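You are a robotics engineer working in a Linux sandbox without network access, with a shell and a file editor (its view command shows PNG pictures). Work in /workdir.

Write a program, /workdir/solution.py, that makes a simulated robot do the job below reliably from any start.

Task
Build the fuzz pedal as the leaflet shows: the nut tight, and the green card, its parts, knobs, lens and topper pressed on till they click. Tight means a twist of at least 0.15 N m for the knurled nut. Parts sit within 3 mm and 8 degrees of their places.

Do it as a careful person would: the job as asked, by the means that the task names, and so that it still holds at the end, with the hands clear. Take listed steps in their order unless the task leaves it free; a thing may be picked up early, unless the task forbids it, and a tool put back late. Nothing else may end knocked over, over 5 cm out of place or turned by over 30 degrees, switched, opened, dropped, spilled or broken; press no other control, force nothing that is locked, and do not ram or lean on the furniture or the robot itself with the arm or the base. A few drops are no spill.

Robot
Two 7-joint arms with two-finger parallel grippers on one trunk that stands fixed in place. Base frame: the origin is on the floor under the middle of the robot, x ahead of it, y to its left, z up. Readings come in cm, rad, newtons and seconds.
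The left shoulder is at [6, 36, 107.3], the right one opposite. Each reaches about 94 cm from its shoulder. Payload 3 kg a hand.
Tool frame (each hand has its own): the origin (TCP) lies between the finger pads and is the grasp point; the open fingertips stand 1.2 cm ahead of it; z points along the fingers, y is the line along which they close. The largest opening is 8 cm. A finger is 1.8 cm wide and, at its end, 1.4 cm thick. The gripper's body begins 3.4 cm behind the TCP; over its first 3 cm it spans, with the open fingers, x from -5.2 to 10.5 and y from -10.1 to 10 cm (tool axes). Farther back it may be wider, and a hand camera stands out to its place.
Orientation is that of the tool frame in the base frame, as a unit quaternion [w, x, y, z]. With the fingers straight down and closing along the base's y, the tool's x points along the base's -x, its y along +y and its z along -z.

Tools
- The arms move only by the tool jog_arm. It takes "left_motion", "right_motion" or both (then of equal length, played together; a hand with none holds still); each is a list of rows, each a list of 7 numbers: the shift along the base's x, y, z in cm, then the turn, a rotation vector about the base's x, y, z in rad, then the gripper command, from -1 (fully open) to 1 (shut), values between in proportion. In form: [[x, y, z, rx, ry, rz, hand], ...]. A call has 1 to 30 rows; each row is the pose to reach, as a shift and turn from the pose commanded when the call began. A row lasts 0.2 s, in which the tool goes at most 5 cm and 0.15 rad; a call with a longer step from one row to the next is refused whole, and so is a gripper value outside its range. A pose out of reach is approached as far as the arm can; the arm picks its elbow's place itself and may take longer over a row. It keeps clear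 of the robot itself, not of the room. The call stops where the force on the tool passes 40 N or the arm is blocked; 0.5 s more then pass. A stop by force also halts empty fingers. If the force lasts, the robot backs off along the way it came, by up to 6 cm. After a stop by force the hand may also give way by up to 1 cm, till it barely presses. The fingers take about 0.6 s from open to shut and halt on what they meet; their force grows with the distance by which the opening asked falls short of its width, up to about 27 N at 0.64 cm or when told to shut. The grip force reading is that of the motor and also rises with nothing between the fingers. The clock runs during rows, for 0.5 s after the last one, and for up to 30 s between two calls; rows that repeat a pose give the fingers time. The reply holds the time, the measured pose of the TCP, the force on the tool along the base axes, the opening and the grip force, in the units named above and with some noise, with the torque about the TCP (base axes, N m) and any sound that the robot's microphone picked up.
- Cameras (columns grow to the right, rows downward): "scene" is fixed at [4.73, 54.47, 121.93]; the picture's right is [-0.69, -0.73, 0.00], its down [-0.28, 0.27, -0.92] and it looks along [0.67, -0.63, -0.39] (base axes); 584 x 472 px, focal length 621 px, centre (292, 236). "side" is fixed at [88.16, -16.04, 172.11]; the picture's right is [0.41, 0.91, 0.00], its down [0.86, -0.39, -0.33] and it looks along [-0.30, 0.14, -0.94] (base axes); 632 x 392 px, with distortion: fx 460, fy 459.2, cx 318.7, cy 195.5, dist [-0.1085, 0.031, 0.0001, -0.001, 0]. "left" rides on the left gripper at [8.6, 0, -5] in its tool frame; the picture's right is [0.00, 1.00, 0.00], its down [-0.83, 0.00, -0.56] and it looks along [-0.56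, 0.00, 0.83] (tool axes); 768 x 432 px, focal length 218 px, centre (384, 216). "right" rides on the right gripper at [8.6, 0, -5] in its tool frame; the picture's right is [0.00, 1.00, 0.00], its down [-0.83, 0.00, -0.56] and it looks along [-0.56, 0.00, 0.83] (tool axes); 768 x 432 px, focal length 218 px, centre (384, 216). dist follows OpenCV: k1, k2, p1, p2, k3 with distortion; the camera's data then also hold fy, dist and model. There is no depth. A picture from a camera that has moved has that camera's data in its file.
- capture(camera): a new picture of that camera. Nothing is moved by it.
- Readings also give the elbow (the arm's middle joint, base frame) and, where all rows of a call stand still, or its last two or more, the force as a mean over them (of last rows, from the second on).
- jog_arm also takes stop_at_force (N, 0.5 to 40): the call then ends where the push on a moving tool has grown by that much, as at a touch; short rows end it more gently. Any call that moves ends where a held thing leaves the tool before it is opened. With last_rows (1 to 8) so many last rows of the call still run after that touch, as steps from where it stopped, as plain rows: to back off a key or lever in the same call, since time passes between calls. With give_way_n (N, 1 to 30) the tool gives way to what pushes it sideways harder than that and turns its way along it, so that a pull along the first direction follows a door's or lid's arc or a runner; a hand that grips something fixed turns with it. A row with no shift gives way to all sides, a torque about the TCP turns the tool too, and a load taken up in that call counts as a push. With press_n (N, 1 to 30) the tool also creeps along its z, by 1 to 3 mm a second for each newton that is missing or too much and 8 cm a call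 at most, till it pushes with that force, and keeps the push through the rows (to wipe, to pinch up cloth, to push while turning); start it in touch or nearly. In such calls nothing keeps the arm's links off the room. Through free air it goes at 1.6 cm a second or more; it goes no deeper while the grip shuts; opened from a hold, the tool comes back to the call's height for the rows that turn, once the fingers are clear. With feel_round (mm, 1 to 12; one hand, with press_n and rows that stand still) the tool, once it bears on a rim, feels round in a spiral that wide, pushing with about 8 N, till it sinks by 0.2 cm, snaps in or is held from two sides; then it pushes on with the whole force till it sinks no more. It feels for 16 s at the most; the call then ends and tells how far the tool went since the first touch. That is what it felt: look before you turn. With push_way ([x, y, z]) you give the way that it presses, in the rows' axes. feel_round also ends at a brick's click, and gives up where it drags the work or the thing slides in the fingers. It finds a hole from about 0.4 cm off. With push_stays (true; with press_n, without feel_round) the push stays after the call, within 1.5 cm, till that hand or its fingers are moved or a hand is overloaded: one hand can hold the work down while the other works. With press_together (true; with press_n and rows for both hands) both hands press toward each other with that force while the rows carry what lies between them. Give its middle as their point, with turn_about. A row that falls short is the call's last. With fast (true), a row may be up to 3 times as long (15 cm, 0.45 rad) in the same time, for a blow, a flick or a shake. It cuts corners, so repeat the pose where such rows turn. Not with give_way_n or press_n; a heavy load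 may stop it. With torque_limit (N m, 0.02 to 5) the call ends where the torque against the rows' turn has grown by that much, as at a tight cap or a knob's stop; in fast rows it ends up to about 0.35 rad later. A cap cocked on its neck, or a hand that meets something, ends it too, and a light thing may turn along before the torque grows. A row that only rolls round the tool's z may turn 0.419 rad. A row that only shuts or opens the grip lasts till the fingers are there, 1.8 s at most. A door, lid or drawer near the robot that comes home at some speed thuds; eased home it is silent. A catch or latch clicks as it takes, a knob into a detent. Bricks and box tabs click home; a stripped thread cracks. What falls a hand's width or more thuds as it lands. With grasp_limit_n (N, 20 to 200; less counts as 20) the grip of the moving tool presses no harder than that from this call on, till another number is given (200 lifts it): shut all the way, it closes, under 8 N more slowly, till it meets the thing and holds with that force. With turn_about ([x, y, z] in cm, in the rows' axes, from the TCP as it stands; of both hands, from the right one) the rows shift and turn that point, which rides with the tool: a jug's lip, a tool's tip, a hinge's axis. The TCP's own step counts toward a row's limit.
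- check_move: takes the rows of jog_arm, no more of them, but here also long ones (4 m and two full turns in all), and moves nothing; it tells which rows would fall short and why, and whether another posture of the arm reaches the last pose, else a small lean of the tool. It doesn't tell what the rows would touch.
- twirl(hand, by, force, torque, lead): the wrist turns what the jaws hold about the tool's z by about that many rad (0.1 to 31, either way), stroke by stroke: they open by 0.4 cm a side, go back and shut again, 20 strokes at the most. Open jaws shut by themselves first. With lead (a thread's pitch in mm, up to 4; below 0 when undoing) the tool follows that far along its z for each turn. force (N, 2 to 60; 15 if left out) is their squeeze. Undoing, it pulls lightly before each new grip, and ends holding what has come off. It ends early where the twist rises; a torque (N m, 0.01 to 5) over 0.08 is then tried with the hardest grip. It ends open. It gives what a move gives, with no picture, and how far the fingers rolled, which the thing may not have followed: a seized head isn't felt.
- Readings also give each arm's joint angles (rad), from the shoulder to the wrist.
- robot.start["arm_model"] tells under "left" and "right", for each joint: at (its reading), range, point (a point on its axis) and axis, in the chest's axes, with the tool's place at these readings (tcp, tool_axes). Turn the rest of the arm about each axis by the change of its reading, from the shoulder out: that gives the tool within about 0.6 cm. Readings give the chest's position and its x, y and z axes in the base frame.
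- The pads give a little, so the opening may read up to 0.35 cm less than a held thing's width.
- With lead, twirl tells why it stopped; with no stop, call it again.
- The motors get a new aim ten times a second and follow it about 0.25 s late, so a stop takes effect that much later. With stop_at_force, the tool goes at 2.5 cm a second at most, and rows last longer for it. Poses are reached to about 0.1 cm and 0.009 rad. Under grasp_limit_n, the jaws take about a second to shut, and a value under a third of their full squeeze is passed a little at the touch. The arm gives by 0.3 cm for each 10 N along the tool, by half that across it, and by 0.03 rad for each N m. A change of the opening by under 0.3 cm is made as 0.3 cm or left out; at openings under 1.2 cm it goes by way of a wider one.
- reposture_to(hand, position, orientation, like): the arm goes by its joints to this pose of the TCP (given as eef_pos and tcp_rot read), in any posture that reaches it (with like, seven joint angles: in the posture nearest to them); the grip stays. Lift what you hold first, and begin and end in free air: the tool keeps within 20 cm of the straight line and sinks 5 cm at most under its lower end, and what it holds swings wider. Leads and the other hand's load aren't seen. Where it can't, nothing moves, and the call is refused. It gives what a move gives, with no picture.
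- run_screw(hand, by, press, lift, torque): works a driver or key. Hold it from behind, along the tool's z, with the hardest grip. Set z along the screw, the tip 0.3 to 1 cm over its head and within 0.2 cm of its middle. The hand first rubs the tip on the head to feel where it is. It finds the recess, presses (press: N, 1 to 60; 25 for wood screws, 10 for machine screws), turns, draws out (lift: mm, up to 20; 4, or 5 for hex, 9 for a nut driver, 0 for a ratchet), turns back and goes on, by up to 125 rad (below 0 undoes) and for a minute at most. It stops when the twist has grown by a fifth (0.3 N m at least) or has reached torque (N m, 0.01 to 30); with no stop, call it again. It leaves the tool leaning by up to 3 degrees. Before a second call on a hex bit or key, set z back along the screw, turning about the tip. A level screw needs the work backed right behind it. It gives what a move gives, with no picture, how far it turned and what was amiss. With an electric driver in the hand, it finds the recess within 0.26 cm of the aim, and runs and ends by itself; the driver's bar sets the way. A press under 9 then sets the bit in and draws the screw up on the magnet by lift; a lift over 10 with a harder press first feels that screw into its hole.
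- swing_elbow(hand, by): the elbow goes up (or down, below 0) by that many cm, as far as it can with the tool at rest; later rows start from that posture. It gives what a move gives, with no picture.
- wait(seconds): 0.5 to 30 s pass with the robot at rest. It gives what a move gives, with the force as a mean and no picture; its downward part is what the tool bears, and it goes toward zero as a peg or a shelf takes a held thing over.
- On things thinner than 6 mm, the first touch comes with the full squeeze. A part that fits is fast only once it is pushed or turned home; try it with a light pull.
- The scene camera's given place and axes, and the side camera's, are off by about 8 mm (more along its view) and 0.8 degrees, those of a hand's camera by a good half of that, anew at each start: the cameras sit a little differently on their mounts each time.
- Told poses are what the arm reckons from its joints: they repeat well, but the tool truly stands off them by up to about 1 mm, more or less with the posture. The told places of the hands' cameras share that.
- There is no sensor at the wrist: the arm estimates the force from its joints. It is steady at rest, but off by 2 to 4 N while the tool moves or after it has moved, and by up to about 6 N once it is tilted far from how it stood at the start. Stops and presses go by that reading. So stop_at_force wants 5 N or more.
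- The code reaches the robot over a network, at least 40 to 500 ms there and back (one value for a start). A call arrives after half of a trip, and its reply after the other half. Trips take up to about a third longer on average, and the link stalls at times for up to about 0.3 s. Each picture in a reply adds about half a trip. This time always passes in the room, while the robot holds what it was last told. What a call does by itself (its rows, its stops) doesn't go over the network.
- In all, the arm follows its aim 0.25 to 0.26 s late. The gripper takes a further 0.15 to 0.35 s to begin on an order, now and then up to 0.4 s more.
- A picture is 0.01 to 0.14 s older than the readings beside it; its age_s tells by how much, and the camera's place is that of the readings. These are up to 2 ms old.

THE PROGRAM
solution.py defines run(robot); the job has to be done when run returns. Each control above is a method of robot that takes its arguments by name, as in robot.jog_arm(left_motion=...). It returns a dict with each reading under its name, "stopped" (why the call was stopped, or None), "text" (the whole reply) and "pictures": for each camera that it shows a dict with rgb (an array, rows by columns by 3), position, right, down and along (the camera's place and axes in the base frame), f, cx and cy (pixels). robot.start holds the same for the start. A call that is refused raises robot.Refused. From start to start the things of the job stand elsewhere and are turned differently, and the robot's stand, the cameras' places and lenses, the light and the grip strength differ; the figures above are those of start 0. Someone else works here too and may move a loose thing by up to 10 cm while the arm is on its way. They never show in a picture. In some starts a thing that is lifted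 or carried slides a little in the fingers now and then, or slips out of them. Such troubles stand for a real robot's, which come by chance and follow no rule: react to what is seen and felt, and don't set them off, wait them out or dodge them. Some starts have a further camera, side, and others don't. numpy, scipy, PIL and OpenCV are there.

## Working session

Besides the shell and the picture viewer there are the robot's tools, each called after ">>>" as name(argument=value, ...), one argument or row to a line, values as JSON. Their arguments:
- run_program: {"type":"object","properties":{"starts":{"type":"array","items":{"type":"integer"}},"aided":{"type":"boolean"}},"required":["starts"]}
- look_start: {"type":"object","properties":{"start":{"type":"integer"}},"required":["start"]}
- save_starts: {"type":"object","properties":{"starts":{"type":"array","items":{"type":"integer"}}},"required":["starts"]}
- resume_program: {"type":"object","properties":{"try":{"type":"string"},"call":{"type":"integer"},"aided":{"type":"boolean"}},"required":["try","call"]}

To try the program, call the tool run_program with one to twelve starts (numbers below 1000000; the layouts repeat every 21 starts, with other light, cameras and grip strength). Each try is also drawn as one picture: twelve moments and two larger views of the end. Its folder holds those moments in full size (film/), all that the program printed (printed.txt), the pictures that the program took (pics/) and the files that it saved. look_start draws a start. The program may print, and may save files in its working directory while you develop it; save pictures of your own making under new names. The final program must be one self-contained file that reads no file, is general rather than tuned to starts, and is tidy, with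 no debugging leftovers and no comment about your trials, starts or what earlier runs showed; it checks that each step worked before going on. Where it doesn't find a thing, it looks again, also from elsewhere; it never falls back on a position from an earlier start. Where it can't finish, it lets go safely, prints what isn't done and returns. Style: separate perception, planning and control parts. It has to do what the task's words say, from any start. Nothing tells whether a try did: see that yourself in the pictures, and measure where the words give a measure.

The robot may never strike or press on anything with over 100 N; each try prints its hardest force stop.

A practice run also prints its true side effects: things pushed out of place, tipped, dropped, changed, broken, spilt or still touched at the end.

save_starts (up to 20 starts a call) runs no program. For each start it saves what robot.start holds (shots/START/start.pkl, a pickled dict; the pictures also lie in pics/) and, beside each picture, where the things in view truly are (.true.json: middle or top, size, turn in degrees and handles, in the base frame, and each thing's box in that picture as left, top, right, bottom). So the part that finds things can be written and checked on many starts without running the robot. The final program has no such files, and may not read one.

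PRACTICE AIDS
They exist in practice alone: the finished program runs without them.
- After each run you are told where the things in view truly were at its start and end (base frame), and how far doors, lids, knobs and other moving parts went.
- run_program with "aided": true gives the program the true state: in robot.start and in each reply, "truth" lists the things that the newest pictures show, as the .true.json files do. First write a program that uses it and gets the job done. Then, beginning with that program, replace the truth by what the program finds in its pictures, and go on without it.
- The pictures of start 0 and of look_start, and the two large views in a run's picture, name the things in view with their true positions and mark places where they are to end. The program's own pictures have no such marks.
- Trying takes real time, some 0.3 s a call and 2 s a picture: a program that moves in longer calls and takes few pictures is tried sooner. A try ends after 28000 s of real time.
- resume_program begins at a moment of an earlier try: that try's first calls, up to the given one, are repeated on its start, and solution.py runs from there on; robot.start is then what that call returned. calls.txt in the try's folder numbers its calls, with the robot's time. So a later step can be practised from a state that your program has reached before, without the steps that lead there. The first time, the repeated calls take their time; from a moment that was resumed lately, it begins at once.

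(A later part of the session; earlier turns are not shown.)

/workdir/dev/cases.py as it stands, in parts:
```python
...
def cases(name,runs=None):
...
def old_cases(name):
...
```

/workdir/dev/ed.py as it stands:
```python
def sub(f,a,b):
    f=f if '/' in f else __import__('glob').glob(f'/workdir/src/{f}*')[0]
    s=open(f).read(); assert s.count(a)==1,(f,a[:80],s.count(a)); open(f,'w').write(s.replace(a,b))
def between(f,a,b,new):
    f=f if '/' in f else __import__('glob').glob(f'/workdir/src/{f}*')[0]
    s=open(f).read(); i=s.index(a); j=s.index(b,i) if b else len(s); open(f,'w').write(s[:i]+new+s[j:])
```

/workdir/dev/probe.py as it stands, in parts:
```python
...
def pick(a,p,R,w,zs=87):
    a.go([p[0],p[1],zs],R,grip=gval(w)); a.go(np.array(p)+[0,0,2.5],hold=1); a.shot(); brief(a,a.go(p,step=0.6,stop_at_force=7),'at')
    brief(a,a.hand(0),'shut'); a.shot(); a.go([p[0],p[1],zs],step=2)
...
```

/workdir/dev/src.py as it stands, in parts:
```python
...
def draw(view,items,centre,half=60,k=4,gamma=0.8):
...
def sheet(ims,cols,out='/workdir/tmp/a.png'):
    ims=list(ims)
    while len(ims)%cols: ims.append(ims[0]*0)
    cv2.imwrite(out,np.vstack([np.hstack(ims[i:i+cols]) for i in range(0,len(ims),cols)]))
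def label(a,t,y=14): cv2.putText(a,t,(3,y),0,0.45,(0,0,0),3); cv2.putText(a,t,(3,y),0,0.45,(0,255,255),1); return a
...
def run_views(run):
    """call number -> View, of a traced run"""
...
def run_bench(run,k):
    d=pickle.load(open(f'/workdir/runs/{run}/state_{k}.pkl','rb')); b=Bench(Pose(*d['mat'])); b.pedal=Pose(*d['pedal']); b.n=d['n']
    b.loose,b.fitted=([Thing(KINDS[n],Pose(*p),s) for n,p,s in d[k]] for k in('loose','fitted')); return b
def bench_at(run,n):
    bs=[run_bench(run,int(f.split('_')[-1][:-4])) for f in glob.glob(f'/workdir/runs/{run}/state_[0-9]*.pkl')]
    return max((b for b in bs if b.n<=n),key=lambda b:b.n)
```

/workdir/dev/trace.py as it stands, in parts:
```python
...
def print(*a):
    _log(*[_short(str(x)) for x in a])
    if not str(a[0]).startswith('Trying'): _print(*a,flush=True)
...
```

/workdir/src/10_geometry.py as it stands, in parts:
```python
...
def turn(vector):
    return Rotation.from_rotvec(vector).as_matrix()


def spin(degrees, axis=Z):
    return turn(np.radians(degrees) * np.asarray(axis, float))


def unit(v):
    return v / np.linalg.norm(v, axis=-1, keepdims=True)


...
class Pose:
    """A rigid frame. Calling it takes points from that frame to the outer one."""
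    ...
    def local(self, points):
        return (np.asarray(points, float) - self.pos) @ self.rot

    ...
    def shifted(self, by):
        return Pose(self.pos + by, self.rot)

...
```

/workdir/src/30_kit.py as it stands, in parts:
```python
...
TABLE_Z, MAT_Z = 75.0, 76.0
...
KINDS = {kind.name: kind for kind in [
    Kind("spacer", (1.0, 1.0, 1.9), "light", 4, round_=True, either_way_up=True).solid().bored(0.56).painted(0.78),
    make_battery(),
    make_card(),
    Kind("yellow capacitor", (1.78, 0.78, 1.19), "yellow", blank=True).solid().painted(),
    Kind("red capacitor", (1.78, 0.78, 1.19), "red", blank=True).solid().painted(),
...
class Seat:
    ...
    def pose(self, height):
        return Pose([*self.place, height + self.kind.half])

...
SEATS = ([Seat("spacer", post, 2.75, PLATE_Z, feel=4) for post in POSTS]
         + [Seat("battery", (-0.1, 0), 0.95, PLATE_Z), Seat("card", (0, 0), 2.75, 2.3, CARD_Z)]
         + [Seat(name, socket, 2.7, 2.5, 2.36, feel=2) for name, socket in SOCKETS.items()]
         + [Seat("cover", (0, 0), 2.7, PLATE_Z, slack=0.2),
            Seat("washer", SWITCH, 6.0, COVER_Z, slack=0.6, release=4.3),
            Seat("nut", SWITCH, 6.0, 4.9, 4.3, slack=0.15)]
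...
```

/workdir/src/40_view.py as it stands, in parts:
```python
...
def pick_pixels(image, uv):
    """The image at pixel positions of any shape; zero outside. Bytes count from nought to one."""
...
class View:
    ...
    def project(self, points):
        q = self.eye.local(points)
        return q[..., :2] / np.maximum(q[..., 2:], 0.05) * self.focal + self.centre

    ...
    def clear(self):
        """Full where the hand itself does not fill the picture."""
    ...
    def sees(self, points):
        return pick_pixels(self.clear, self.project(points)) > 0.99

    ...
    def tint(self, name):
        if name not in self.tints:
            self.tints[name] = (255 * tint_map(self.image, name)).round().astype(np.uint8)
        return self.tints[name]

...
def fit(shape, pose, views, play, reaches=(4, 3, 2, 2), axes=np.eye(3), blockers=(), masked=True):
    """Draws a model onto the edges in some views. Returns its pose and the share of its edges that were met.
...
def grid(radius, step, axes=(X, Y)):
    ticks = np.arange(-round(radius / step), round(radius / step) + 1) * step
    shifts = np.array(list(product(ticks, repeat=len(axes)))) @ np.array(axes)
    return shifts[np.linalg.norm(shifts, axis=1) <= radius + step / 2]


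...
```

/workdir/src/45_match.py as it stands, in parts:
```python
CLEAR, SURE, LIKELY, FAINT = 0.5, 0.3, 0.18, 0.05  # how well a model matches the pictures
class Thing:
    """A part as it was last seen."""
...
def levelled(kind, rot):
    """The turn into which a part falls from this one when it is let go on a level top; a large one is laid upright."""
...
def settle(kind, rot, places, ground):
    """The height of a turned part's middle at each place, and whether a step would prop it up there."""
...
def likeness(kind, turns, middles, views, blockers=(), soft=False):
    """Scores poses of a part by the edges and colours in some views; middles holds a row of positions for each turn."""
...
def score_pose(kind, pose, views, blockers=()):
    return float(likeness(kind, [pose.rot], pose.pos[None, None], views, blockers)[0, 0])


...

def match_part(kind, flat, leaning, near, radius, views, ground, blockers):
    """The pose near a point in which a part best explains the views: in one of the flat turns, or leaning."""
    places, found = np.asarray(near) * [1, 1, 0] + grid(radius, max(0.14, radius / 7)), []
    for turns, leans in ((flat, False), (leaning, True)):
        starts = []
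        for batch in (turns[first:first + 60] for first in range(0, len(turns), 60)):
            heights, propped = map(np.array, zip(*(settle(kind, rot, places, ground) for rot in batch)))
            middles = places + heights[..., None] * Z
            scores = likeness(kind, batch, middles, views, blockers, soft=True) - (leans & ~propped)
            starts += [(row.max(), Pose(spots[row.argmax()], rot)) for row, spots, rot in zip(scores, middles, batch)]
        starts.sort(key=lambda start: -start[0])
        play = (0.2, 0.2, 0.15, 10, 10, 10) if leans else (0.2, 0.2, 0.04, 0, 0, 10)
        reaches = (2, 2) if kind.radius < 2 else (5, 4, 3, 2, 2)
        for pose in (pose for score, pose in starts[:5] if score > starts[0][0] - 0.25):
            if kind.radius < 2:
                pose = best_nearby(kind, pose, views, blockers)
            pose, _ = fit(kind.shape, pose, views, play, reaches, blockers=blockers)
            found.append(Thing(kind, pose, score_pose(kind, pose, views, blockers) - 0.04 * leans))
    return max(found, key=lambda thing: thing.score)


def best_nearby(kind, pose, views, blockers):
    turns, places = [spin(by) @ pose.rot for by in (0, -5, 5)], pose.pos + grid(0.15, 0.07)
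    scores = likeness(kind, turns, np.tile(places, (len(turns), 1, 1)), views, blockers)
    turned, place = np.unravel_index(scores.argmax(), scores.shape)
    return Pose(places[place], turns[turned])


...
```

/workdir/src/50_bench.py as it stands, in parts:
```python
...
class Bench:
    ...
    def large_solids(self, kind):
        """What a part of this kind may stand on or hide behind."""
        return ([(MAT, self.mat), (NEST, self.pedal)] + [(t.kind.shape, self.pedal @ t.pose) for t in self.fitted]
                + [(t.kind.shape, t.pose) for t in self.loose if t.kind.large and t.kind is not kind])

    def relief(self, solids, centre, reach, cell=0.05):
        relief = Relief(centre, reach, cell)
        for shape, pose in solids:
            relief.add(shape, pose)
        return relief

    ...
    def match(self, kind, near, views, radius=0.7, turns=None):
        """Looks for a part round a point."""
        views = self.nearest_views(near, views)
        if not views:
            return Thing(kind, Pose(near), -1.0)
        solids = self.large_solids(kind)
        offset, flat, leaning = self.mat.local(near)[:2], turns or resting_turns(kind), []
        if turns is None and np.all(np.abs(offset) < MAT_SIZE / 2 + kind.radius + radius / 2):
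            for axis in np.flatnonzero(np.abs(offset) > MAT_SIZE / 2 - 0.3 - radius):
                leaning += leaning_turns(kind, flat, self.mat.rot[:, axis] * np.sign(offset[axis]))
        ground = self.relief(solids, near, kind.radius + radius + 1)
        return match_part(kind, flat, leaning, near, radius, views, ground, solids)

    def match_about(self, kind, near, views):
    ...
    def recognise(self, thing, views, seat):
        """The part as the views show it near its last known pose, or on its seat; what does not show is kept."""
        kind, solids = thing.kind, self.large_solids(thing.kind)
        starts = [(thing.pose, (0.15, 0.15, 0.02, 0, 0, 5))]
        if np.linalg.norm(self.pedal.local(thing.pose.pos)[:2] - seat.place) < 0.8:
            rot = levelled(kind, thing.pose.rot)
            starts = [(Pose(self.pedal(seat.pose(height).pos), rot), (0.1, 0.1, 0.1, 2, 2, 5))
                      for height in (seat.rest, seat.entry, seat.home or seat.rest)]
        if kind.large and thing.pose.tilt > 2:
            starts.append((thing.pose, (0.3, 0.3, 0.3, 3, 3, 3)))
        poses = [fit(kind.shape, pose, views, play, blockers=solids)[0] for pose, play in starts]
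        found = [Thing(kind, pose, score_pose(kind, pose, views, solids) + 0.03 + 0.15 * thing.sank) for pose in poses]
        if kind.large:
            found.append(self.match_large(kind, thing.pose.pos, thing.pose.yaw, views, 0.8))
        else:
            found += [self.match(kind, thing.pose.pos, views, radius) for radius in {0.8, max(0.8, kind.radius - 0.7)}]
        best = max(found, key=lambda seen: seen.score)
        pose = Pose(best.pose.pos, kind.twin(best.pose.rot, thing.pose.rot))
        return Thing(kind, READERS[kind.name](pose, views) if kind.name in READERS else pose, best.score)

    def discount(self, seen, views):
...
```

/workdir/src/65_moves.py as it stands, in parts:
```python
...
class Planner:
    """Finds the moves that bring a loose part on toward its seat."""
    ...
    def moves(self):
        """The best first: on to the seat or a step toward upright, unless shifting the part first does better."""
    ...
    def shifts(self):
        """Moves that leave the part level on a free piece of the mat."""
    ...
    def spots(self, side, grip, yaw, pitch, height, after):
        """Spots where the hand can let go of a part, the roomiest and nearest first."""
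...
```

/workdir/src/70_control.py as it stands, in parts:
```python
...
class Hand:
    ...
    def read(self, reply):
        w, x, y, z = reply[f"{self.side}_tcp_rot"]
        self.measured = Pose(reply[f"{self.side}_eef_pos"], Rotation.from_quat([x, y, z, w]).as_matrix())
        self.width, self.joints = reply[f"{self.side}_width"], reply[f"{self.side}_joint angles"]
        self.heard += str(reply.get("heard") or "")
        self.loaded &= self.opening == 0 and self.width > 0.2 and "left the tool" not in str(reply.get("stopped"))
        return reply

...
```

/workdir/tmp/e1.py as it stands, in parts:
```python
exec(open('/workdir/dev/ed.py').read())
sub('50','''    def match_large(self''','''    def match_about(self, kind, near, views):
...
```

```bash
cd /workdir && cat src/70_control.py; sed -n '1,110p' src/40_view.py; cat > tmp/t138.py <<'EOF'
exec(open('/workdir/dev/src.py').read())
V=run_views('041_start138'); B=run_bench('041_start138',0); k=KINDS['red capacitor']
c=B.pedal([12.28,-13.75,-0.11]); P=Pose(c,spin(108)@spin(90,Y))
ns=[n for n in V.list if (245<n<258 or 290<n<298 or 405<n<445)]
ims=[];ims2=[]
for n in ns[:12]:
    v=V[n]
    if not v.sees(c[None])[0]: continue
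    print(n,B.pedal.local(v.eye.pos).round(1),pick_pixels(v.tint('red'),v.project(c)),pick_pixels(v.image,v.project(c)).round(2))
    ims.append(label(draw(v,[],c,32,4),str(n)))
sheet(ims,5)
EOF
python3 tmp/t138.py
```

```text
# ---------------------------------------------------------------------------
# Control
# ---------------------------------------------------------------------------

EASY_POSTURE = [0.3, -0.2, 0.0, 2.2, 0.0, 1.1, 0.3]


class Mishap(Exception):
    """A move did not go as planned; the step can be tried again."""


class OutOfReach(Mishap):
    """No arm can go where it is wanted."""


class Blocked(Mishap):
    """There is no room to take a part."""


class Unfinished(Exception):
    """The job cannot go on."""


class Hand:
    """One arm, steered by aims. It keeps track of the pose last commanded, since all rows count from that."""

    def __init__(self, robot, side):
        self.robot, self.side, self.camera = robot, side, Camera()
        self.opening, self.heard, self.loaded = 8.0, "", False
        self.read(robot.start)
        self.stay(0.0)

    def read(self, reply):
        w, x, y, z = reply[f"{self.side}_tcp_rot"]
        self.measured = Pose(reply[f"{self.side}_eef_pos"], Rotation.from_quat([x, y, z, w]).as_matrix())
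        self.width, self.joints = reply[f"{self.side}_width"], reply[f"{self.side}_joint angles"]
        self.heard += str(reply.get("heard") or "")
        self.loaded &= self.opening == 0 and self.width > 0.2 and "left the tool" not in str(reply.get("stopped"))
        return reply

    @property
    def cramped(self):
        """Whether the elbow has drifted far sideways or the wrist has flipped over."""
        return abs(self.joints[2]) > 0.8 or abs(self.joints[4]) > 1.9

    def rise(self, by, pace):
        self.follow(steps_along([self.aim, raised(self.aim, by)], pace, 5))

    def stay(self, about_yaw):
        """Takes the hand to be commanded to where it stands."""
        self.commanded, rot = self.measured, self.measured.rot
        yaw = about_yaw + wrap(heading(rot[:, 1]) - 90 - about_yaw)
        self.aim = np.array([*self.measured.pos, yaw, np.degrees(np.arcsin(rot[2, 0]))])

    def rows(self, aims):
        rows, last = [], np.zeros(3)
        for aim in aims:
            short = Rotation.from_matrix(tool_axes(*aim[3:]) @ self.commanded.rot.T).as_rotvec()
            long = short * (1 - 2 * np.pi / max(np.linalg.norm(short), 1e-9))
            last = long if short.any() and np.linalg.norm(long - last) < np.linalg.norm(short - last) else short
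            rows.append([*(aim[:3] - self.commanded.pos).tolist(), *last.tolist(), 1 - float(self.opening) / 4])
        return {f"{self.side}_motion": rows}

    def reaches(self, way):
        rows = self.rows(steps_along([self.aim, *way], 100, 45)[:30])
        return "fall short" not in self.robot.check_move(**rows)["text"]

    def follow(self, aims, rows=22, **options):
        """Runs through some aims, a row each. Returns why the arm was stopped, if it was."""
        for first in range(0, len(aims), rows):
            part = aims[first:first + rows]
            reply = self.read(self.robot.jog_arm(**self.rows(part), **options))
            stopped = reply["stopped"]
            if "out of reach" in reply["text"] and np.linalg.norm(self.measured.pos - part[-1][:3]) > 0.25:
                stopped = stopped or "the arm fell short"
            if stopped:
                nearest = min(part, key=lambda aim: degrees_apart(tool_axes(*aim[3:]), self.measured.rot))
                self.stay(nearest[3])
                return stopped
            self.aim, self.commanded = np.array(part[-1]), tool_pose(part[-1])
        return None

    def travel(self, way, pace=4.2):
        """Goes through free air, coming to rest at each corner of the way."""
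        aims = [aim for a, b in zip([self.aim, *way], way) for aim in steps_along([a, b], pace, 7.5) + [b]]
        if stopped := self.follow(aims + aims[-1:]):
            raise Mishap(stopped)
        if np.linalg.norm(self.measured.pos - self.commanded.pos) > 0.12:
            self.commanded = Pose(self.measured.pos, self.commanded.rot)
        if degrees_apart(self.measured.rot, self.commanded.rot) > 0.8:
            self.commanded = Pose(self.commanded.pos, self.measured.rot)

    def creep(self, aim, pace, force):
        """Goes straight to an aim in short rows, unless a push grows to a force first. Returns whether one did."""
        sent, rot = self.commanded, tool_axes(*aim[3:])
        pace = max(pace, np.linalg.norm(aim[:3] - self.aim[:3]) / 28)
        stopped = self.follow(steps_along([self.aim, aim], pace, 5.0) + [aim], 30, stop_at_force=force)
        if stopped and "as was asked" in stopped and degrees_apart(sent.rot, rot) < 0.1:
            self.aim = np.array([*aim[:2], self.measured.pos[2], *aim[3:]])
            self.commanded = tool_pose(self.aim)
        return bool(stopped)

    def hold_still(self, rows, **options):
        motion = [[0.0] * 6 + [1 - float(self.opening) / 4]] * rows
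        return self.read(self.robot.jog_arm(**{f"{self.side}_motion": motion}, **options))

    def open_to(self, opening):
        self.opening = opening
        self.hold_still(3)

    def feel_round(self, reach):
        """Presses a held part down lightly, feeling round for its way in."""
        self.hold_still(6, press_n=8, feel_round=reach, push_way=[0, 0, -1])
        self.stay(self.aim[3])

    def twirl(self, degrees, torque):
        """Turns a nut down its thread by one stroke. Returns whether the twist has risen to the torque."""
        by = float(np.radians(degrees))
        reply = self.read(self.robot.twirl(hand=self.side, by=by, force=25, torque=torque, lead=1.0))
        self.stay(self.aim[3] - degrees / 2)
        return "rose to the torque" in str(reply["stopped"])

    def unwind(self, aim):
        """Goes by the joints to a level aim at no yaw, with the elbow straight above the arm's line."""
        with suppress(self.robot.Refused):
            self.read(self.robot.reposture_to(hand=self.side, position=aim[:3].tolist(), orientation=[0, 0, 1, 0],
                                              like=EASY_POSTURE))
            self.stay(0.0)

    def look(self):
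        return View(self.robot.capture(camera=self.side)["pictures"][self.side], self.camera, self.measured, self.width)
# ---------------------------------------------------------------------------
# Perception: pictures, and models fitted to them
# ---------------------------------------------------------------------------

def blur(image, sigma):
    return cv2.GaussianBlur(image, (0, 0), sigma)


def pick_pixels(image, uv):
    """The image at pixel positions of any shape; zero outside. Bytes count from nought to one."""
    count, width = uv.size // 2, 1024
    places = np.zeros((count // width + 1, width, 2), np.float32)
    places.reshape(-1, 2)[:count] = uv.reshape(-1, 2)
    values = cv2.remap(image, places, None, cv2.INTER_LINEAR)
    values = values.reshape(-1, *image.shape[2:])[:count].reshape(uv.shape[:-1] + image.shape[2:])
    return values / np.float32(255) if image.dtype == np.uint8 else values


def ramp(x, low, high):
    return np.clip((x - low) / (high - low), 0, 1)


def doubled(normals):
    """Directions as double angles, which makes opposite ones equal."""
    return np.stack([normals[..., 0] ** 2 - normals[..., 1] ** 2, 2 * normals[..., 0] * normals[..., 1]], -1)


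def tint_map(image, name):
    """How much each pixel of a colour-balanced image looks like a named colour, in light or in shade."""
    r, g, b = cv2.split(image)
    top = np.maximum(np.maximum(r, g), b)
    scale = top + 0.06
    return {"red": lambda: ramp((r - g - 1.2 * np.abs(g - b)) / scale, 0.2, 0.4),
            "orange": lambda: ramp(np.minimum(r - g, 1.8 * (g - b)) / scale, 0.2, 0.3),
            "yellow": lambda: ramp((g - b - 0.8 * np.abs(r - g)) / scale, 0.14, 0.28),
            "green": lambda: ramp((g - np.maximum(r, b)) / scale, 0.08, 0.22),
            "blue": lambda: ramp(np.minimum(b - g, 1.5 * (g - r)) / scale, 0.05, 0.14),
            "navy": lambda: ramp((g - r) / scale, 0.17, 0.23) * ramp((b - g) / scale, 0.1, 0.18),
            "black": lambda: ramp(top, 0.5, 0.36) * ramp(np.abs(b - r) / scale, 0.32, 0.2),
            "light": lambda: ramp(top, 0.22, 0.42) * ramp(np.ptp(image, axis=2) / scale, 0.36, 0.2)}[name]()


class Camera:
    """What has been learned about a hand camera: where it sits on the hand, and its colour balance."""

    def __init__(self):
        self.mount = CAMERA_MOUNT
        self.gain = np.full(3, 1 / 190, np.float32)


class View:
    """A picture from a hand camera, with the hand's pose and opening."""

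    def __init__(self, picture, camera, hand, opening):
        self.picture, self.camera, self.hand, self.opening = picture, camera, hand, opening
        self.raw, self.focal, self.centre = picture["rgb"], picture["f"], np.array([picture["cx"], picture["cy"]]) - 0.5
        self.eye, self.tints = hand @ camera.mount, {}

    def renewed(self, hand=None):
        """The same picture under the camera's present calibration, optionally with the hand put elsewhere."""
        return View(self.picture, self.camera, hand or self.hand, self.opening)

    def project(self, points):
        q = self.eye.local(points)
        return q[..., :2] / np.maximum(q[..., 2:], 0.05) * self.focal + self.centre

    def on_level(self, uv, z):
        """Where the rays through some pixels meet a level plane."""
        rays = lifted((uv - self.centre) / self.focal, 1.0) @ self.eye.rot.T
        return self.eye.pos + rays * (z - self.eye.pos[2]) / np.minimum(rays[:, 2:], -0.1)

    def scale(self, point):
        """Pixels per cm at a point."""
        return self.focal / max(self.eye.local(point)[2], 1.0)

    @cached_property
    def image(self):
        return blur(self.raw.astype(np.float32) * self.camera.gain, 0.7)

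    @cached_property
    def clear(self):
        """Full where the hand itself does not fill the picture."""
        mask = np.zeros(self.raw.shape[:2], np.uint8)
        mask[3:-3, 3:-3] = 255
        rings = [cut_corners(cut) for cut in FINGER_CUTS]
        for first, second in zip(rings, rings[1:]):
            for corners in both_fingers(np.vstack([first, second]), self.opening):
                cv2.fillConvexPoly(mask, cv2.convexHull(self.project(self.hand(corners)).round().astype(np.int32)), 0)
        mask[int(self.project(self.hand(BODY_EDGE))[:, 1].min()) - 2:] = 0
        return cv2.erode(mask, np.ones((3, 3), np.uint8))

    def sees(self, points):
        return pick_pixels(self.clear, self.project(points)) > 0.99

    @cached_property
    def edges(self):
        """Per pixel, the edge's direction as a double angle; its length is near one on the crest of a clear edge."""
        level = np.sqrt(self.image + 0.02)
        gx, gy = cv2.Sobel(level, -1, 1, 0, scale=0.125), cv2.Sobel(level, -1, 0, 1, scale=0.125)
        xx, yy, xy = (gx * gx).sum(2), (gy * gy).sum(2), (gx * gy).sum(2)
        norm = 1.6 * blur(xx + yy, 1.8) + 0.018 ** 2
        return np.dstack([(xx - yy) / norm, 2 * xy / norm])

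    @cached_property
    def soft_edges(self):
        return 1.3 * blur(self.edges, 1.0)

    @cached_property
    def speckle(self):
        """High where edges of several directions lie close together, as round a small thing; zero along a line."""
250 [ 14.  -15.5   9. ] 1.0 [0.86 0.22 0.18]
254 [  5.3 -14.   10.7] 1.0 [0.85 0.31 0.29]
294 [  4.5 -13.6  10. ] 1.0 [0.92 0.38 0.35]
407 [ 14.  -15.5   9.1] 1.0 [0.89 0.23 0.18]
411 [  5.2 -14.   10.7] 1.0 [0.92 0.34 0.31]
415 [ 14.4 -14.6   9.1] 1.0 [0.37 0.08 0.06]
421 [  2.6 -15.2   5.1] 0.0 [0.97 0.79 0.8 ]
431 [ 13.5 -15.1   9.4] 1.0 [0.9  0.24 0.2 ]
435 [  4.8 -13.5   9.7] 1.0 [0.86 0.38 0.36]
439 [ 13.4 -14.9   9.5] 1.0 [0.95 0.26 0.21]
```

View /workdir/tmp/a.png

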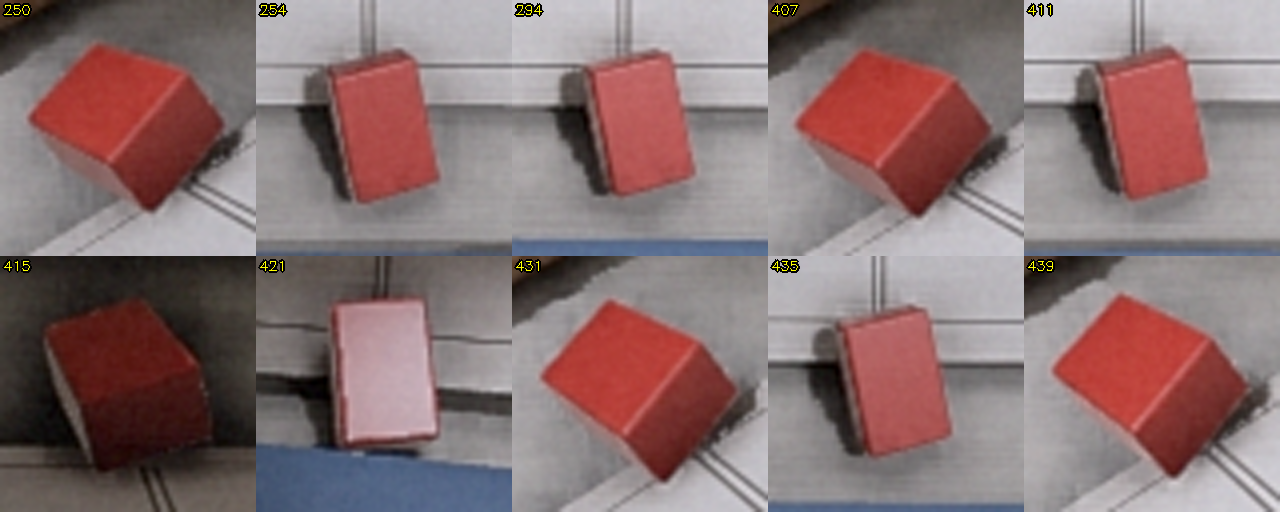

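```bash
cd /workdir && cat > tmp/t138b.py <<'EOF'
exec(open('/workdir/dev/src.py').read())
V=run_views('041_start138'); B=bench_at('041_start138',240); k=KINDS['red capacitor']
c=B.pedal([12.28,-13.75,-0.11]); S=B.large_solids(k)
vs=[V[250],V[254]]
best=max(((score_pose(k,P:=Pose(c+d,spin(y)@spin(90,Y)),vs,S),y,tuple(d)) for y in range(0,180,6) for d in grid(.2,.1)))
print(best); P=Pose(c+best[2],spin(best[1])@spin(90,Y))
P2=fit(k.shape,P,vs,(0.2,0.2,0.04,0,0,10),(2,2),blockers=S)[0]; print(score_pose(k,P2,vs,S),[score_pose(k,P2,[v],S) for v in vs])
ims=[draw(v,[(k.shape,P2)],c,32,4) for v in vs]
for near in ([12.28,-13.75,0],[12.66,-14.4,0],[11.9,-13.9,0]):
    t=B.match(k,B.pedal(near),vs,.8); r=B.match(KINDS['lens'],t.pose.pos,vs,.8); print(B.pedal.local(t.pose.pos),t.pose.tilt,t.score,r.score)
    ims+=[draw(v,[(k.shape,t.pose)],c,32,4) for v in vs]
sheet(ims,4)
ground=B.relief(S,c,3)
print(settle(k,P.rot,np.array([P.pos]),ground), P.pos)
print(likeness(k,[P2.rot],P2.pos[None,None],vs,S,soft=True))
EOF
python3 tmp/t138b.py
```

```text
(0.18887602659191194, 102, (np.float64(-0.2), np.float64(-0.1), np.float64(0.0)))
0.2110477847667709 [0.06365308065304981, 0.24528938226400937]
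[ 12.094 -13.817  -0.118] 89.99999999992157 0.20418699114514044 0.24260887051770974
[ 12.095 -13.818  -0.12 ] 90.00000000025416 0.20254200567560846 0.24273674424690025
[ 12.075 -13.813  -0.109] 90.00000000041055 0.1884567815413415 0.26520311120279333
(array([75.89]), array([False])) [81.316 -5.896 75.89 ]
[[0.238]]
```

View /workdir/tmp/a.png

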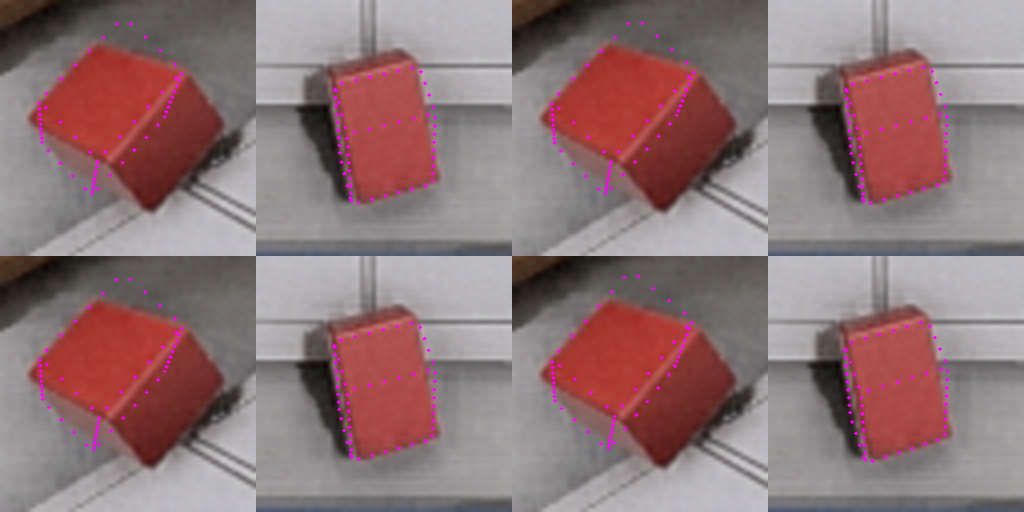

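```bash
cd /workdir
cat > tmp/e2.py <<'EOF'
exec(open('/workdir/dev/ed.py').read())
between('45','def match_part(','def best_nearby(','''def tipped_turns(rot):
    """The ways a part may lean on anything at all, having tipped from this turn."""
    hinge = max(rot.T, key=lambda axis: -abs(axis[2]))
    return [spin(by) @ spin(degrees, spin(way) @ unit(hinge * [1, 1, 0])) @ rot
            for by, way, degrees in product((-15, 0, 15), range(0, 360, 45), (20, 35, 50))]


def match_part(kind, turns, near, radius, views, ground, blockers, leans=False, on_step=False):
    """The pose near a point, in one of some turns, in which a part best explains the views."""
    places, starts, found = np.asarray(near) * [1, 1, 0] + grid(radius, max(0.14, radius / 7)), [], []
    for batch in (turns[first:first + 60] for first in range(0, len(turns), 60)):
        heights, propped = map(np.array, zip(*(settle(kind, rot, places, ground) for rot in batch)))
        middles = places + heights[..., None] * Z
        scores = likeness(kind, batch, middles, views, blockers, soft=True) - (on_step & ~propped)
        starts += [(row.max(), Pose(spots[row.argmax()], rot)) for row, spots, rot in zip(scores, middles, batch)]
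    starts.sort(key=lambda start: -start[0])
    play = (0.2, 0.2, 0.15, 10, 10, 10) if leans else (0.2, 0.2, 0.04, 0, 0, 10)
    reaches = (2, 2) if kind.radius < 2 else (5, 4, 3, 2, 2)
    for pose in (pose for score, pose in starts[:5] if score > starts[0][0] - 0.25):
        if kind.radius < 2:
            pose = best_nearby(kind, pose, views, blockers)
        pose, _ = fit(kind.shape, pose, views, play, reaches, blockers=blockers)
        found.append(Thing(kind, pose, score_pose(kind, pose, views, blockers) - 0.04 * leans))
    return max(found, key=lambda thing: thing.score)


''')
sub('50','''        ground = self.relief(solids, near, kind.radius + radius + 1)
        return match_part(kind, flat, leaning, near, radius, views, ground, solids)
''','''        scene = near, radius, views, self.relief(solids, near, kind.radius + radius + 1), solids
        found = [match_part(kind, flat, *scene)]
        if leaning:
            found.append(match_part(kind, leaning, *scene, leans=True, on_step=True))
        return max(found, key=lambda thing: thing.score)

    def match_tipped(self, seen, views):
        """Looks for a part, of which there is a poor sighting, leaning on something that has no model."""
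        kind, near, solids = seen.kind, seen.pose.pos, self.large_solids(seen.kind)
        turns, ground = tipped_turns(levelled(kind, seen.pose.rot)), self.relief(solids, near, kind.radius + 2)
        tipped = match_part(kind, turns, near, 0.8, views, ground, solids, leans=True)
        return Thing(kind, tipped.pose, tipped.score - 0.12)
''')
EOF
python3 tmp/e2.py; cat > tmp/t138c.py <<'EOF'
exec(open('/workdir/dev/src.py').read())
V=run_views('041_start138'); B=bench_at('041_start138',240); k=KINDS['red capacitor']
c=B.pedal([12.28,-13.75,-0.11]); ims=[]
for ns in ([250],[254],[250,254],[250,254,258],[407,411,415],[431,435,439],[411,415,421]):
    vs=[V[n] for n in ns]
    for near in ([12.28,-13.75,0],[12.66,-14.4,0]):
        t0=time.time(); t=B.match(k,B.pedal(near),vs,.8); t1=time.time(); u=B.match_tipped(t,vs)
        print(ns,B.pedal.local(t.pose.pos),round(t.pose.tilt),round(t.score,2),'->',B.pedal.local(u.pose.pos),u.pose.rot[2].round(2),round(u.score,2),round(t1-t0,1),round(time.time()-t1,1))
    if len(ns)==3: ims+=[draw(v,[(k.shape,u.pose)],c,32,3) for v in vs]
sheet(ims,6)
EOF
python3 tmp/t138c.py
```

```text
[250] [ 12.26  -13.485  -0.611] 90 0.3 -> [ 12.297 -13.75   -0.107] [ 0.76  0.65 -0.02] 0.4 0.1 0.1
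[250] [ 12.258 -13.572  -0.611] 90 0.21 -> [ 12.26  -13.759  -0.138] [ 0.79  0.61 -0.02] 0.46 0.1 0.1
[254] [ 12.629 -13.685  -0.605] 90 0.42 -> [ 12.304 -13.764  -0.136] [ 0.77  0.64 -0.03] 0.48 0.1 0.1
[254] [ 12.569 -13.709  -0.606] 90 0.46 -> [ 12.29  -13.763  -0.115] [ 0.77  0.64 -0.02] 0.48 0.1 0.1
[250, 254] [ 12.094 -13.817  -0.118] 90 0.2 -> [ 12.277 -13.762  -0.094] [-0.79  0.61  0.02] 0.54 0.1 0.1
[250, 254] [ 12.095 -13.818  -0.12 ] 90 0.2 -> [ 12.277 -13.764  -0.093] [-0.79  0.61  0.02] 0.54 0.1 0.1
[250, 254, 258] [ 12.278 -13.542  -0.605] 90 0.17 -> [ 12.274 -13.765  -0.098] [ 0.77  0.64 -0.02] 0.48 0.1 0.2
[250, 254, 258] [ 12.094 -13.816  -0.121] 90 0.16 -> [ 12.272 -13.772  -0.088] [-0.78  0.62  0.02] 0.48 0.1 0.2
[407, 411, 415] [ 12.273 -13.565  -0.603] 90 0.15 -> [ 12.295 -13.777  -0.099] [ 0.76  0.65 -0.01] 0.49 0.2 0.2
[407, 411, 415] [ 12.109 -13.851  -0.12 ] 90 0.17 -> [ 12.284 -13.787  -0.079] [-0.78  0.62  0.01] 0.48 0.1 0.2
[431, 435, 439] [ 12.319 -13.641  -0.604] 90 0.22 -> [ 12.306 -13.757  -0.095] [ 0.75  0.66 -0.05] 0.47 0.2 0.2
[431, 435, 439] [ 12.242 -13.842  -0.113] 90 0.2 -> [ 12.355 -13.75    0.035] [-0.84 -0.04 -0.53] 0.08 0.1 0.2
[411, 415, 421] [ 12.161 -13.825  -0.084] 90 0.06 -> [ 12.293 -13.766  -0.108] [-0.78  0.63 -0.03] 0.24 0.2 0.2
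[411, 415, 421] [ 12.17  -13.825  -0.087] 90 0.06 -> [ 12.299 -13.757  -0.111] [-0.78  0.63 -0.01] 0.24 0.1 0.2
```

View /workdir/tmp/a.png

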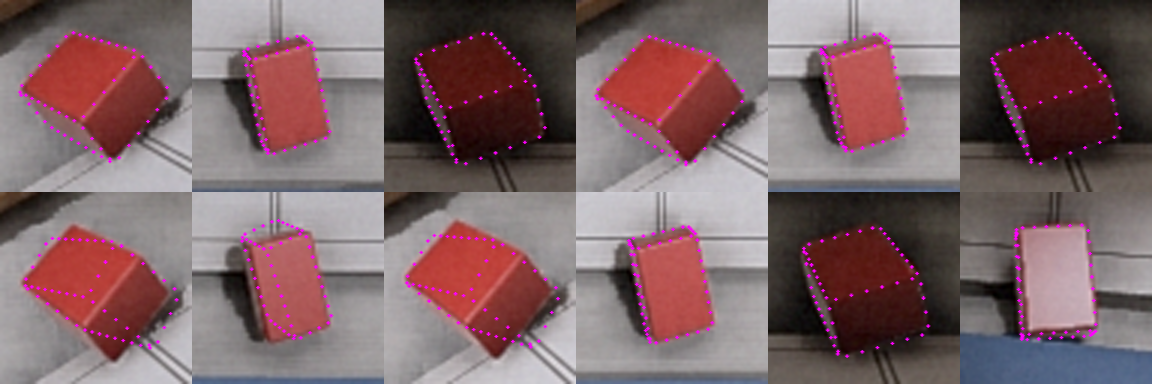

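```bash
cd /workdir && cat > tmp/e3.py <<'EOF'
exec(open('/workdir/dev/ed.py').read())
between('45','def tipped_turns(','def match_part(','''def tipped_turns(rot):
    """The ways a part may lean on anything at all, having tipped over an edge of the face that it rests on here."""
    edge = unit(min(rot.T, key=lambda axis: abs(axis[2])) * [1, 1, 0])
    return [spin(yaw) @ spin(degrees, spin(side) @ edge) @ rot
            for yaw, side, degrees in product(range(0, 360, 15), range(0, 360, 90), (20, 35, 50))]


''')
sub('50','''        best = max(found, key=lambda seen: seen.score)
''','''        best = max(found, key=lambda seen: seen.score)
        if best.score < CLEAR and not kind.large:
            best = max(best, self.match_tipped(best, views), key=lambda seen: seen.score)
''')
EOF
python3 tmp/e3.py; python3 tmp/t138c.py | cut -c1-120; cat > dev/t_tipped.py <<'EOF'
# python3 dev/t_tipped.py chip : does the tipped search beat a right flat match, or lift false sightings?
exec(open('/workdir/dev/src.py').read()); exec(open('/workdir/dev/cases.py').read())
rng=np.random.default_rng(0)
for name in sys.argv[1].split(','):
  R=[]; F=[]; t0=time.time(); C=cases(name)+old_cases(name); C=C[::max(1,len(C)//45)]
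  for run,vs,S,t,B in C:
    c=np.array(t['centre']); v=vs[0]
    k=KINDS[name if name!='capacitor' else 'red capacitor' if pick_pixels(v.tint('red'),v.project(c))>pick_pixels(v.tint('yellow'),v.project(c)) else 'yellow capacitor']
    for views in (vs[:1],vs[:2]):
        th=B.match(k,c,views,.8)
        if -1<th.score<CLEAR:
            u=B.match_tipped(th,views); R.append(u.score-th.score)
            if u.score>th.score: print(' ',name,run,B.mat.local(c).round(1),t['tilt'],len(views),'flat s%.2f d%.2f t%.0f'%(th.score,np.linalg.norm(th.pose.pos-c),th.pose.tilt),'tipped s%.2f d%.2f t%.0f'%(u.score,np.linalg.norm(u.pose.pos-c),u.pose.tilt),flush=True)
    if name=='chip' and len(vs)>1:
        P=c+grid(5,.5); P=P[np.linalg.norm(P-c,axis=1)>2.5]; dark=sum(pick_pixels(u.tint('black'),u.project(P))*u.sees(P) for u in vs[:2]); p=P[dark.argmax()]
        th=B.match(k,p,vs[:2],.8)
        if th.score>-1: F.append((th.score,B.match_tipped(th,vs[:2]).score))
    for u in S+vs:
        u.tints.clear(); [u.__dict__.pop(a,0) for a in('image','edges','soft_edges','speckle','clear')]
  print(name,len(C),'weak',len(R),'gain',np.percentile(R or [0],[50,90,100]).round(2),f'{time.time()-t0:.0f}s',flush=True)
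  if F: F=np.array(F); print('false flat',np.percentile(F[:,0],[50,90,100]).round(2),'tipped',np.percentile(F[:,1],[50,90,100]).round(2))
EOF
(timeout 520 python3 dev/t_tipped.py chip,lens > tmp/r1.txt 2>&1 & timeout 520 python3 dev/t_tipped.py capacitor,knob,nut,spacer,battery > tmp/r2.txt 2>&1; wait); cat tmp/r1.txt tmp/r2.txt
```

```text
[250] [ 12.26  -13.485  -0.611] 90 0.3 -> [ 12.297 -13.75   -0.107] [-0.76  0.65  0.02] 0.4 0.1 0.3
[250] [ 12.258 -13.572  -0.611] 90 0.21 -> [ 12.26  -13.759  -0.138] [-0.79  0.61  0.02] 0.46 0.1 0.3
[254] [ 12.629 -13.685  -0.605] 90 0.42 -> [ 12.304 -13.764  -0.136] [ 0.77  0.64 -0.03] 0.48 0.1 0.3
[254] [ 12.569 -13.709  -0.606] 90 0.46 -> [ 12.29  -13.763  -0.115] [ 0.77  0.64 -0.02] 0.48 0.1 0.3
[250, 254] [ 12.094 -13.817  -0.118] 90 0.2 -> [ 12.277 -13.762  -0.094] [-0.79 -0.61 -0.02] 0.54 0.1 0.4
[250, 254] [ 12.095 -13.818  -0.12 ] 90 0.2 -> [ 12.277 -13.764  -0.093] [-0.79 -0.61 -0.02] 0.54 0.1 0.4
[250, 254, 258] [ 12.278 -13.542  -0.605] 90 0.17 -> [ 12.274 -13.765  -0.098] [-0.77  0.64  0.02] 0.48 0.1 0.6
[250, 254, 258] [ 12.094 -13.816  -0.121] 90 0.16 -> [ 12.272 -13.772  -0.088] [-0.78  0.62  0.02] 0.48 0.1 0.5
[407, 411, 415] [ 12.273 -13.565  -0.603] 90 0.15 -> [ 12.295 -13.777  -0.099] [ 0.76  0.65 -0.01] 0.49 0.2 0.5
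[407, 411, 415] [ 12.109 -13.851  -0.12 ] 90 0.17 -> [ 12.284 -13.787  -0.079] [-0.78 -0.62 -0.01] 0.48 0.1 0.5
[431, 435, 439] [ 12.319 -13.641  -0.604] 90 0.22 -> [ 12.306 -13.757  -0.095] [-0.75  0.66  0.05] 0.47 0.2 0.5
[431, 435, 439] [ 12.242 -13.842  -0.113] 90 0.2 -> [ 12.284 -13.766  -0.067] [-0.78  0.62  0.04] 0.43 0.1 0.5
[411, 415, 421] [ 12.161 -13.825  -0.084] 90 0.06 -> [ 12.293 -13.766  -0.108] [-0.78  0.63 -0.03] 0.24 0.1 0.5
[411, 415, 421] [ 12.17  -13.825  -0.087] 90 0.06 -> [ 12.299 -13.757  -0.111] [-0.78 -0.63  0.01] 0.24 0.1 0.5
  chip 030_start71 [ -5.1 -28.8   0.4] 0 1 flat s0.38 d0.03 t0 tipped s0.46 d0.19 t16
capacitor 66 weak 11 gain [-0.2  -0.07 -0.07] 56s
```

```bash
cd /workdir; free -m | head -2; ps aux --sort=-rss | head -4 | cut -c1-150; nohup sh -c 'for n in chip lens knob nut spacer battery; do python3 dev/t_tipped.py $n; done' > tmp/r1.txt 2>&1 &
sleep 240; cat /workdir/tmp/r1.txt; ps aux --sort=-rss | head -3 | cut -c1-150
```

```text
               total        used        free      shared  buff/cache   available
Mem:            3984         291        3775          13          82        3692
USER       PID %CPU %MEM    VSZ   RSS TTY      STAT START   TIME COMMAND
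root         1  0.5  0.3  67476 14744 ?        S<Ll Dec27   4:18 /process_api --firecracker-init --addr 0.0.0.0:2024 --max-ws-buffer-size 32768 --bloc
agent     3465  0.0  0.1   7112  4232 ?        R    05:29   0:00 ps aux --sort=-rss
  chip 030_start71 [ -5.1 -28.8   0.4] 0 1 flat s0.38 d0.03 t0 tipped s0.46 d0.19 t16
  chip 036_start112 [  1.1 -24.9   0.4] 0 2 flat s0.38 d0.05 t0 tipped s0.42 d0.17 t8
  chip 017_start8 [ -5.2 -28.8   0.4] 0 1 flat s0.42 d0.07 t0 tipped s0.46 d0.13 t10
  chip 018_start48 [10.   0.2  0.4] 0 1 flat s0.41 d0.06 t0 tipped s0.46 d0.16 t11
  chip 018_start58 [9.6 0.6 0.4] 0 2 flat s0.42 d0.31 t13 tipped s0.48 d0.16 t11
chip 66 weak 50 gain [-0.16 -0.03  0.08] 168s
false flat [0.08 0.17 0.36] tipped [-0.05  0.09  0.24]
  lens 037_start119 [-12.2 -27.8  -0.4] 90 2 flat s0.40 d0.09 t90 tipped s0.53 d0.20 t86
lens 62 weak 14 gain [-0.15 -0.12  0.13] 41s
USER       PID %CPU %MEM    VSZ   RSS TTY      STAT START   TIME COMMAND
root         1  0.5  0.3  67476 14744 ?        S<Ll Dec27   4:18 /process_api --firecracker-init --addr 0.0.0.0:2024 --max-ws-buffer-size 32768 --bloc
```

```bash
cd /workdir && pkill -f t_tipped; sed -i 's/if best.score < CLEAR and not kind.large:/if best.score < SURE and not kind.large:/' src/50_bench.py; cat dev/t_plan.py | head -30; cat > tmp/t138d.py <<'EOF'
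exec(open('/workdir/dev/src.py').read())
V=run_views('041_start138'); B=bench_at('041_start138',240); k=KINDS['red capacitor']
vs=[V[250],V[254]]; u=B.match_tipped(B.match(k,B.pedal([12.28,-13.75,0]),vs,.8),vs)
B.loose=[t for t in B.loose if t.kind is not k]+[u]; seat=SEATS[6]
ax=u.pose.rot[:,2]; P0=u.pose
for extra in (-25,-12,-6,0,6,12,25):
  for sgn in (1,):
    u.pose=Pose(P0.pos,spin(extra,ax*np.sign(ax[1]))@P0.rot); u.pose=u.pose.shifted(Z*(TABLE_Z-u.pose(k.skin)[:,2].min()))
    t0=time.time(); ms=list(islice(Planner(B,u,seat,'right').moves(),3))
    print(extra,u.pose.rot[2].round(2),len(ms),[(m.side,round(m.cost,1),round(m.grip.depth,2),m.pick[3:].round().tolist(),m.put[3:].round().tolist(),m.outcome.rot[2].round(1).tolist()) for m in ms[:2]],round(time.time()-t0,1))
EOF
python3 tmp/t138d.py
```

```text
exec(open('/workdir/dev/src.py').read())
import os
def bench_of(f):
    c=f[:-8]+'/bench.pkl'
    if not os.path.exists(c):
        V,T,m=load(f); S=[v for v in V if v.tag=='survey']
        mat,met=fit(MAT,Pose(m),S,(1,1,0,0,0,2),(12,8,5,3,2)); B=Bench(mat); B.locate_pedal(S); B.take_stock(S,KINDS.values())
        N=[v for v in V if v.tag[:2]=='na' or v.tag[:2]=='ne']
        L=[(t if t.kind.radius>5 else B.match(t.kind,t.pose.pos,N+S)) for t in B.loose]
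        pickle.dump((mat.pos,mat.rot,B.pedal.pos,B.pedal.rot,[(t.kind.name,t.pose.pos,t.pose.rot,t.score) for t in L]),open(c,'wb'))
    a,b,p,q,L=pickle.load(open(c,'rb')); B=Bench(Pose(a,b)); B.pedal=Pose(p,q); B.loose=[Thing(KINDS[n],Pose(x,r),s) for n,x,r,s in L]
    return B
def show(B,m):
    g=m.grip; L=lambda a:f"({B.mat.local(a[:3])[0]:.1f},{B.mat.local(a[:3])[1]:.1f},{a[2]-76:.2f} {a[3]:.0f} {a[4]:.0f})"
    return f"{'FIT' if m.seat else 'mat'} {m.side[0]} c{m.cost:.1f} d{g.depth:.2f} p{g.price:.1f} w{g.width:.1f}+{g.opening-g.width:.1f} h({g.held.pos[0]:.2f},{g.held.pos[2]:.2f}) {L(m.pick)}>{L(m.put)}"
if __name__=='__main__':
  for f in [f for f in RUNS if any(f[-10:-8].endswith(a) for a in sys.argv[1:] if a[0]!='-')]:
    B=bench_of(f); side='left'; out=f[-10:-8]+f' mat {B.mat.pos[:2].round(0)}'; T0=time.time()
    for seat in SEATS:
        c=[t for t in B.loose if t.kind is seat.kind]
        if not c: out+=f'\n  no {seat.kind.name}'; continue
        th=c[0]; line=f'\n {seat.kind.name[:6]} {B.mat.local(th.pose.pos).round(1)} t{th.pose.tilt:.0f}'; odd=False
        for k in range(5):
            t0=time.time(); m=next(Planner(B,th,seat,side).moves(),None)
            if m is None: line+=' NONE'; odd=True; break
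            line+=('\n       ' if k else ' ')+show(B,m)+f' {time.time()-t0:.1f}s'; side=m.side; th.pose=m.outcome; odd|=m.cost>3.5 or k>1
            if m.seat: break
        if odd or '-v' in sys.argv: out+=line
        B.loose.remove(th); B.fitted.append(Thing(seat.kind,seat.pose(seat.home or seat.rest)))
    print(out,f'\n  {time.time()-T0:.0f}s',flush=True)
-25 [-0.97 -0.22 -0.02] 3 [('right', np.float64(2.4), np.float64(0.56), [14.0, -20.0], [14.0, -32.0], [-1.0, 0.0, -0.0]), ('right', np.float64(2.3), np.float64(0.56), [14.0, -20.0], [14.0, -32.0], [-1.0, 0.0, -0.0])] 3.2
-12 [-0.9  -0.44 -0.02] 3 [('right', np.float64(3.7), np.float64(0.49), [16.0, -20.0], [16.0, -32.0], [-1.0, 0.0, -0.0]), ('right', np.float64(3.6), np.float64(0.49), [16.0, -20.0], [16.0, -32.0], [-1.0, 0.0, -0.0])] 3.2
-6 [-0.85 -0.53 -0.02] 3 [('right', np.float64(5.4), np.float64(0.35), [182.0, 35.0], [152.0, 51.0], [-1.0, 0.0, -0.0]), ('right', np.float64(5.3), np.float64(0.35), [182.0, 35.0], [122.0, 51.0], [-1.0, 0.0, -0.0])] 3.2
0 [-0.79 -0.61 -0.02] 0 [] 2.2
6 [-0.72 -0.69 -0.02] 0 [] 2.2
12 [-0.64 -0.77 -0.02] 3 [('right', np.float64(3.2), np.float64(0.38), [17.0, -32.0], [17.0, 8.0], [0.0, -1.0, -0.0]), ('right', np.float64(2.8), np.float64(0.38), [17.0, -32.0], [47.0, 8.0], [0.0, -1.0, -0.0])] 3.3
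25 [-0.45 -0.89 -0.02] 3 [('right', np.float64(3.0), np.float64(0.56), [18.0, -27.0], [18.0, 0.0], [0.0, -1.0, -0.0]), ('right', np.float64(3.0), np.float64(0.56), [18.0, -27.0], [48.0, 0.0], [0.0, -1.0, -0.0])] 3.3
```

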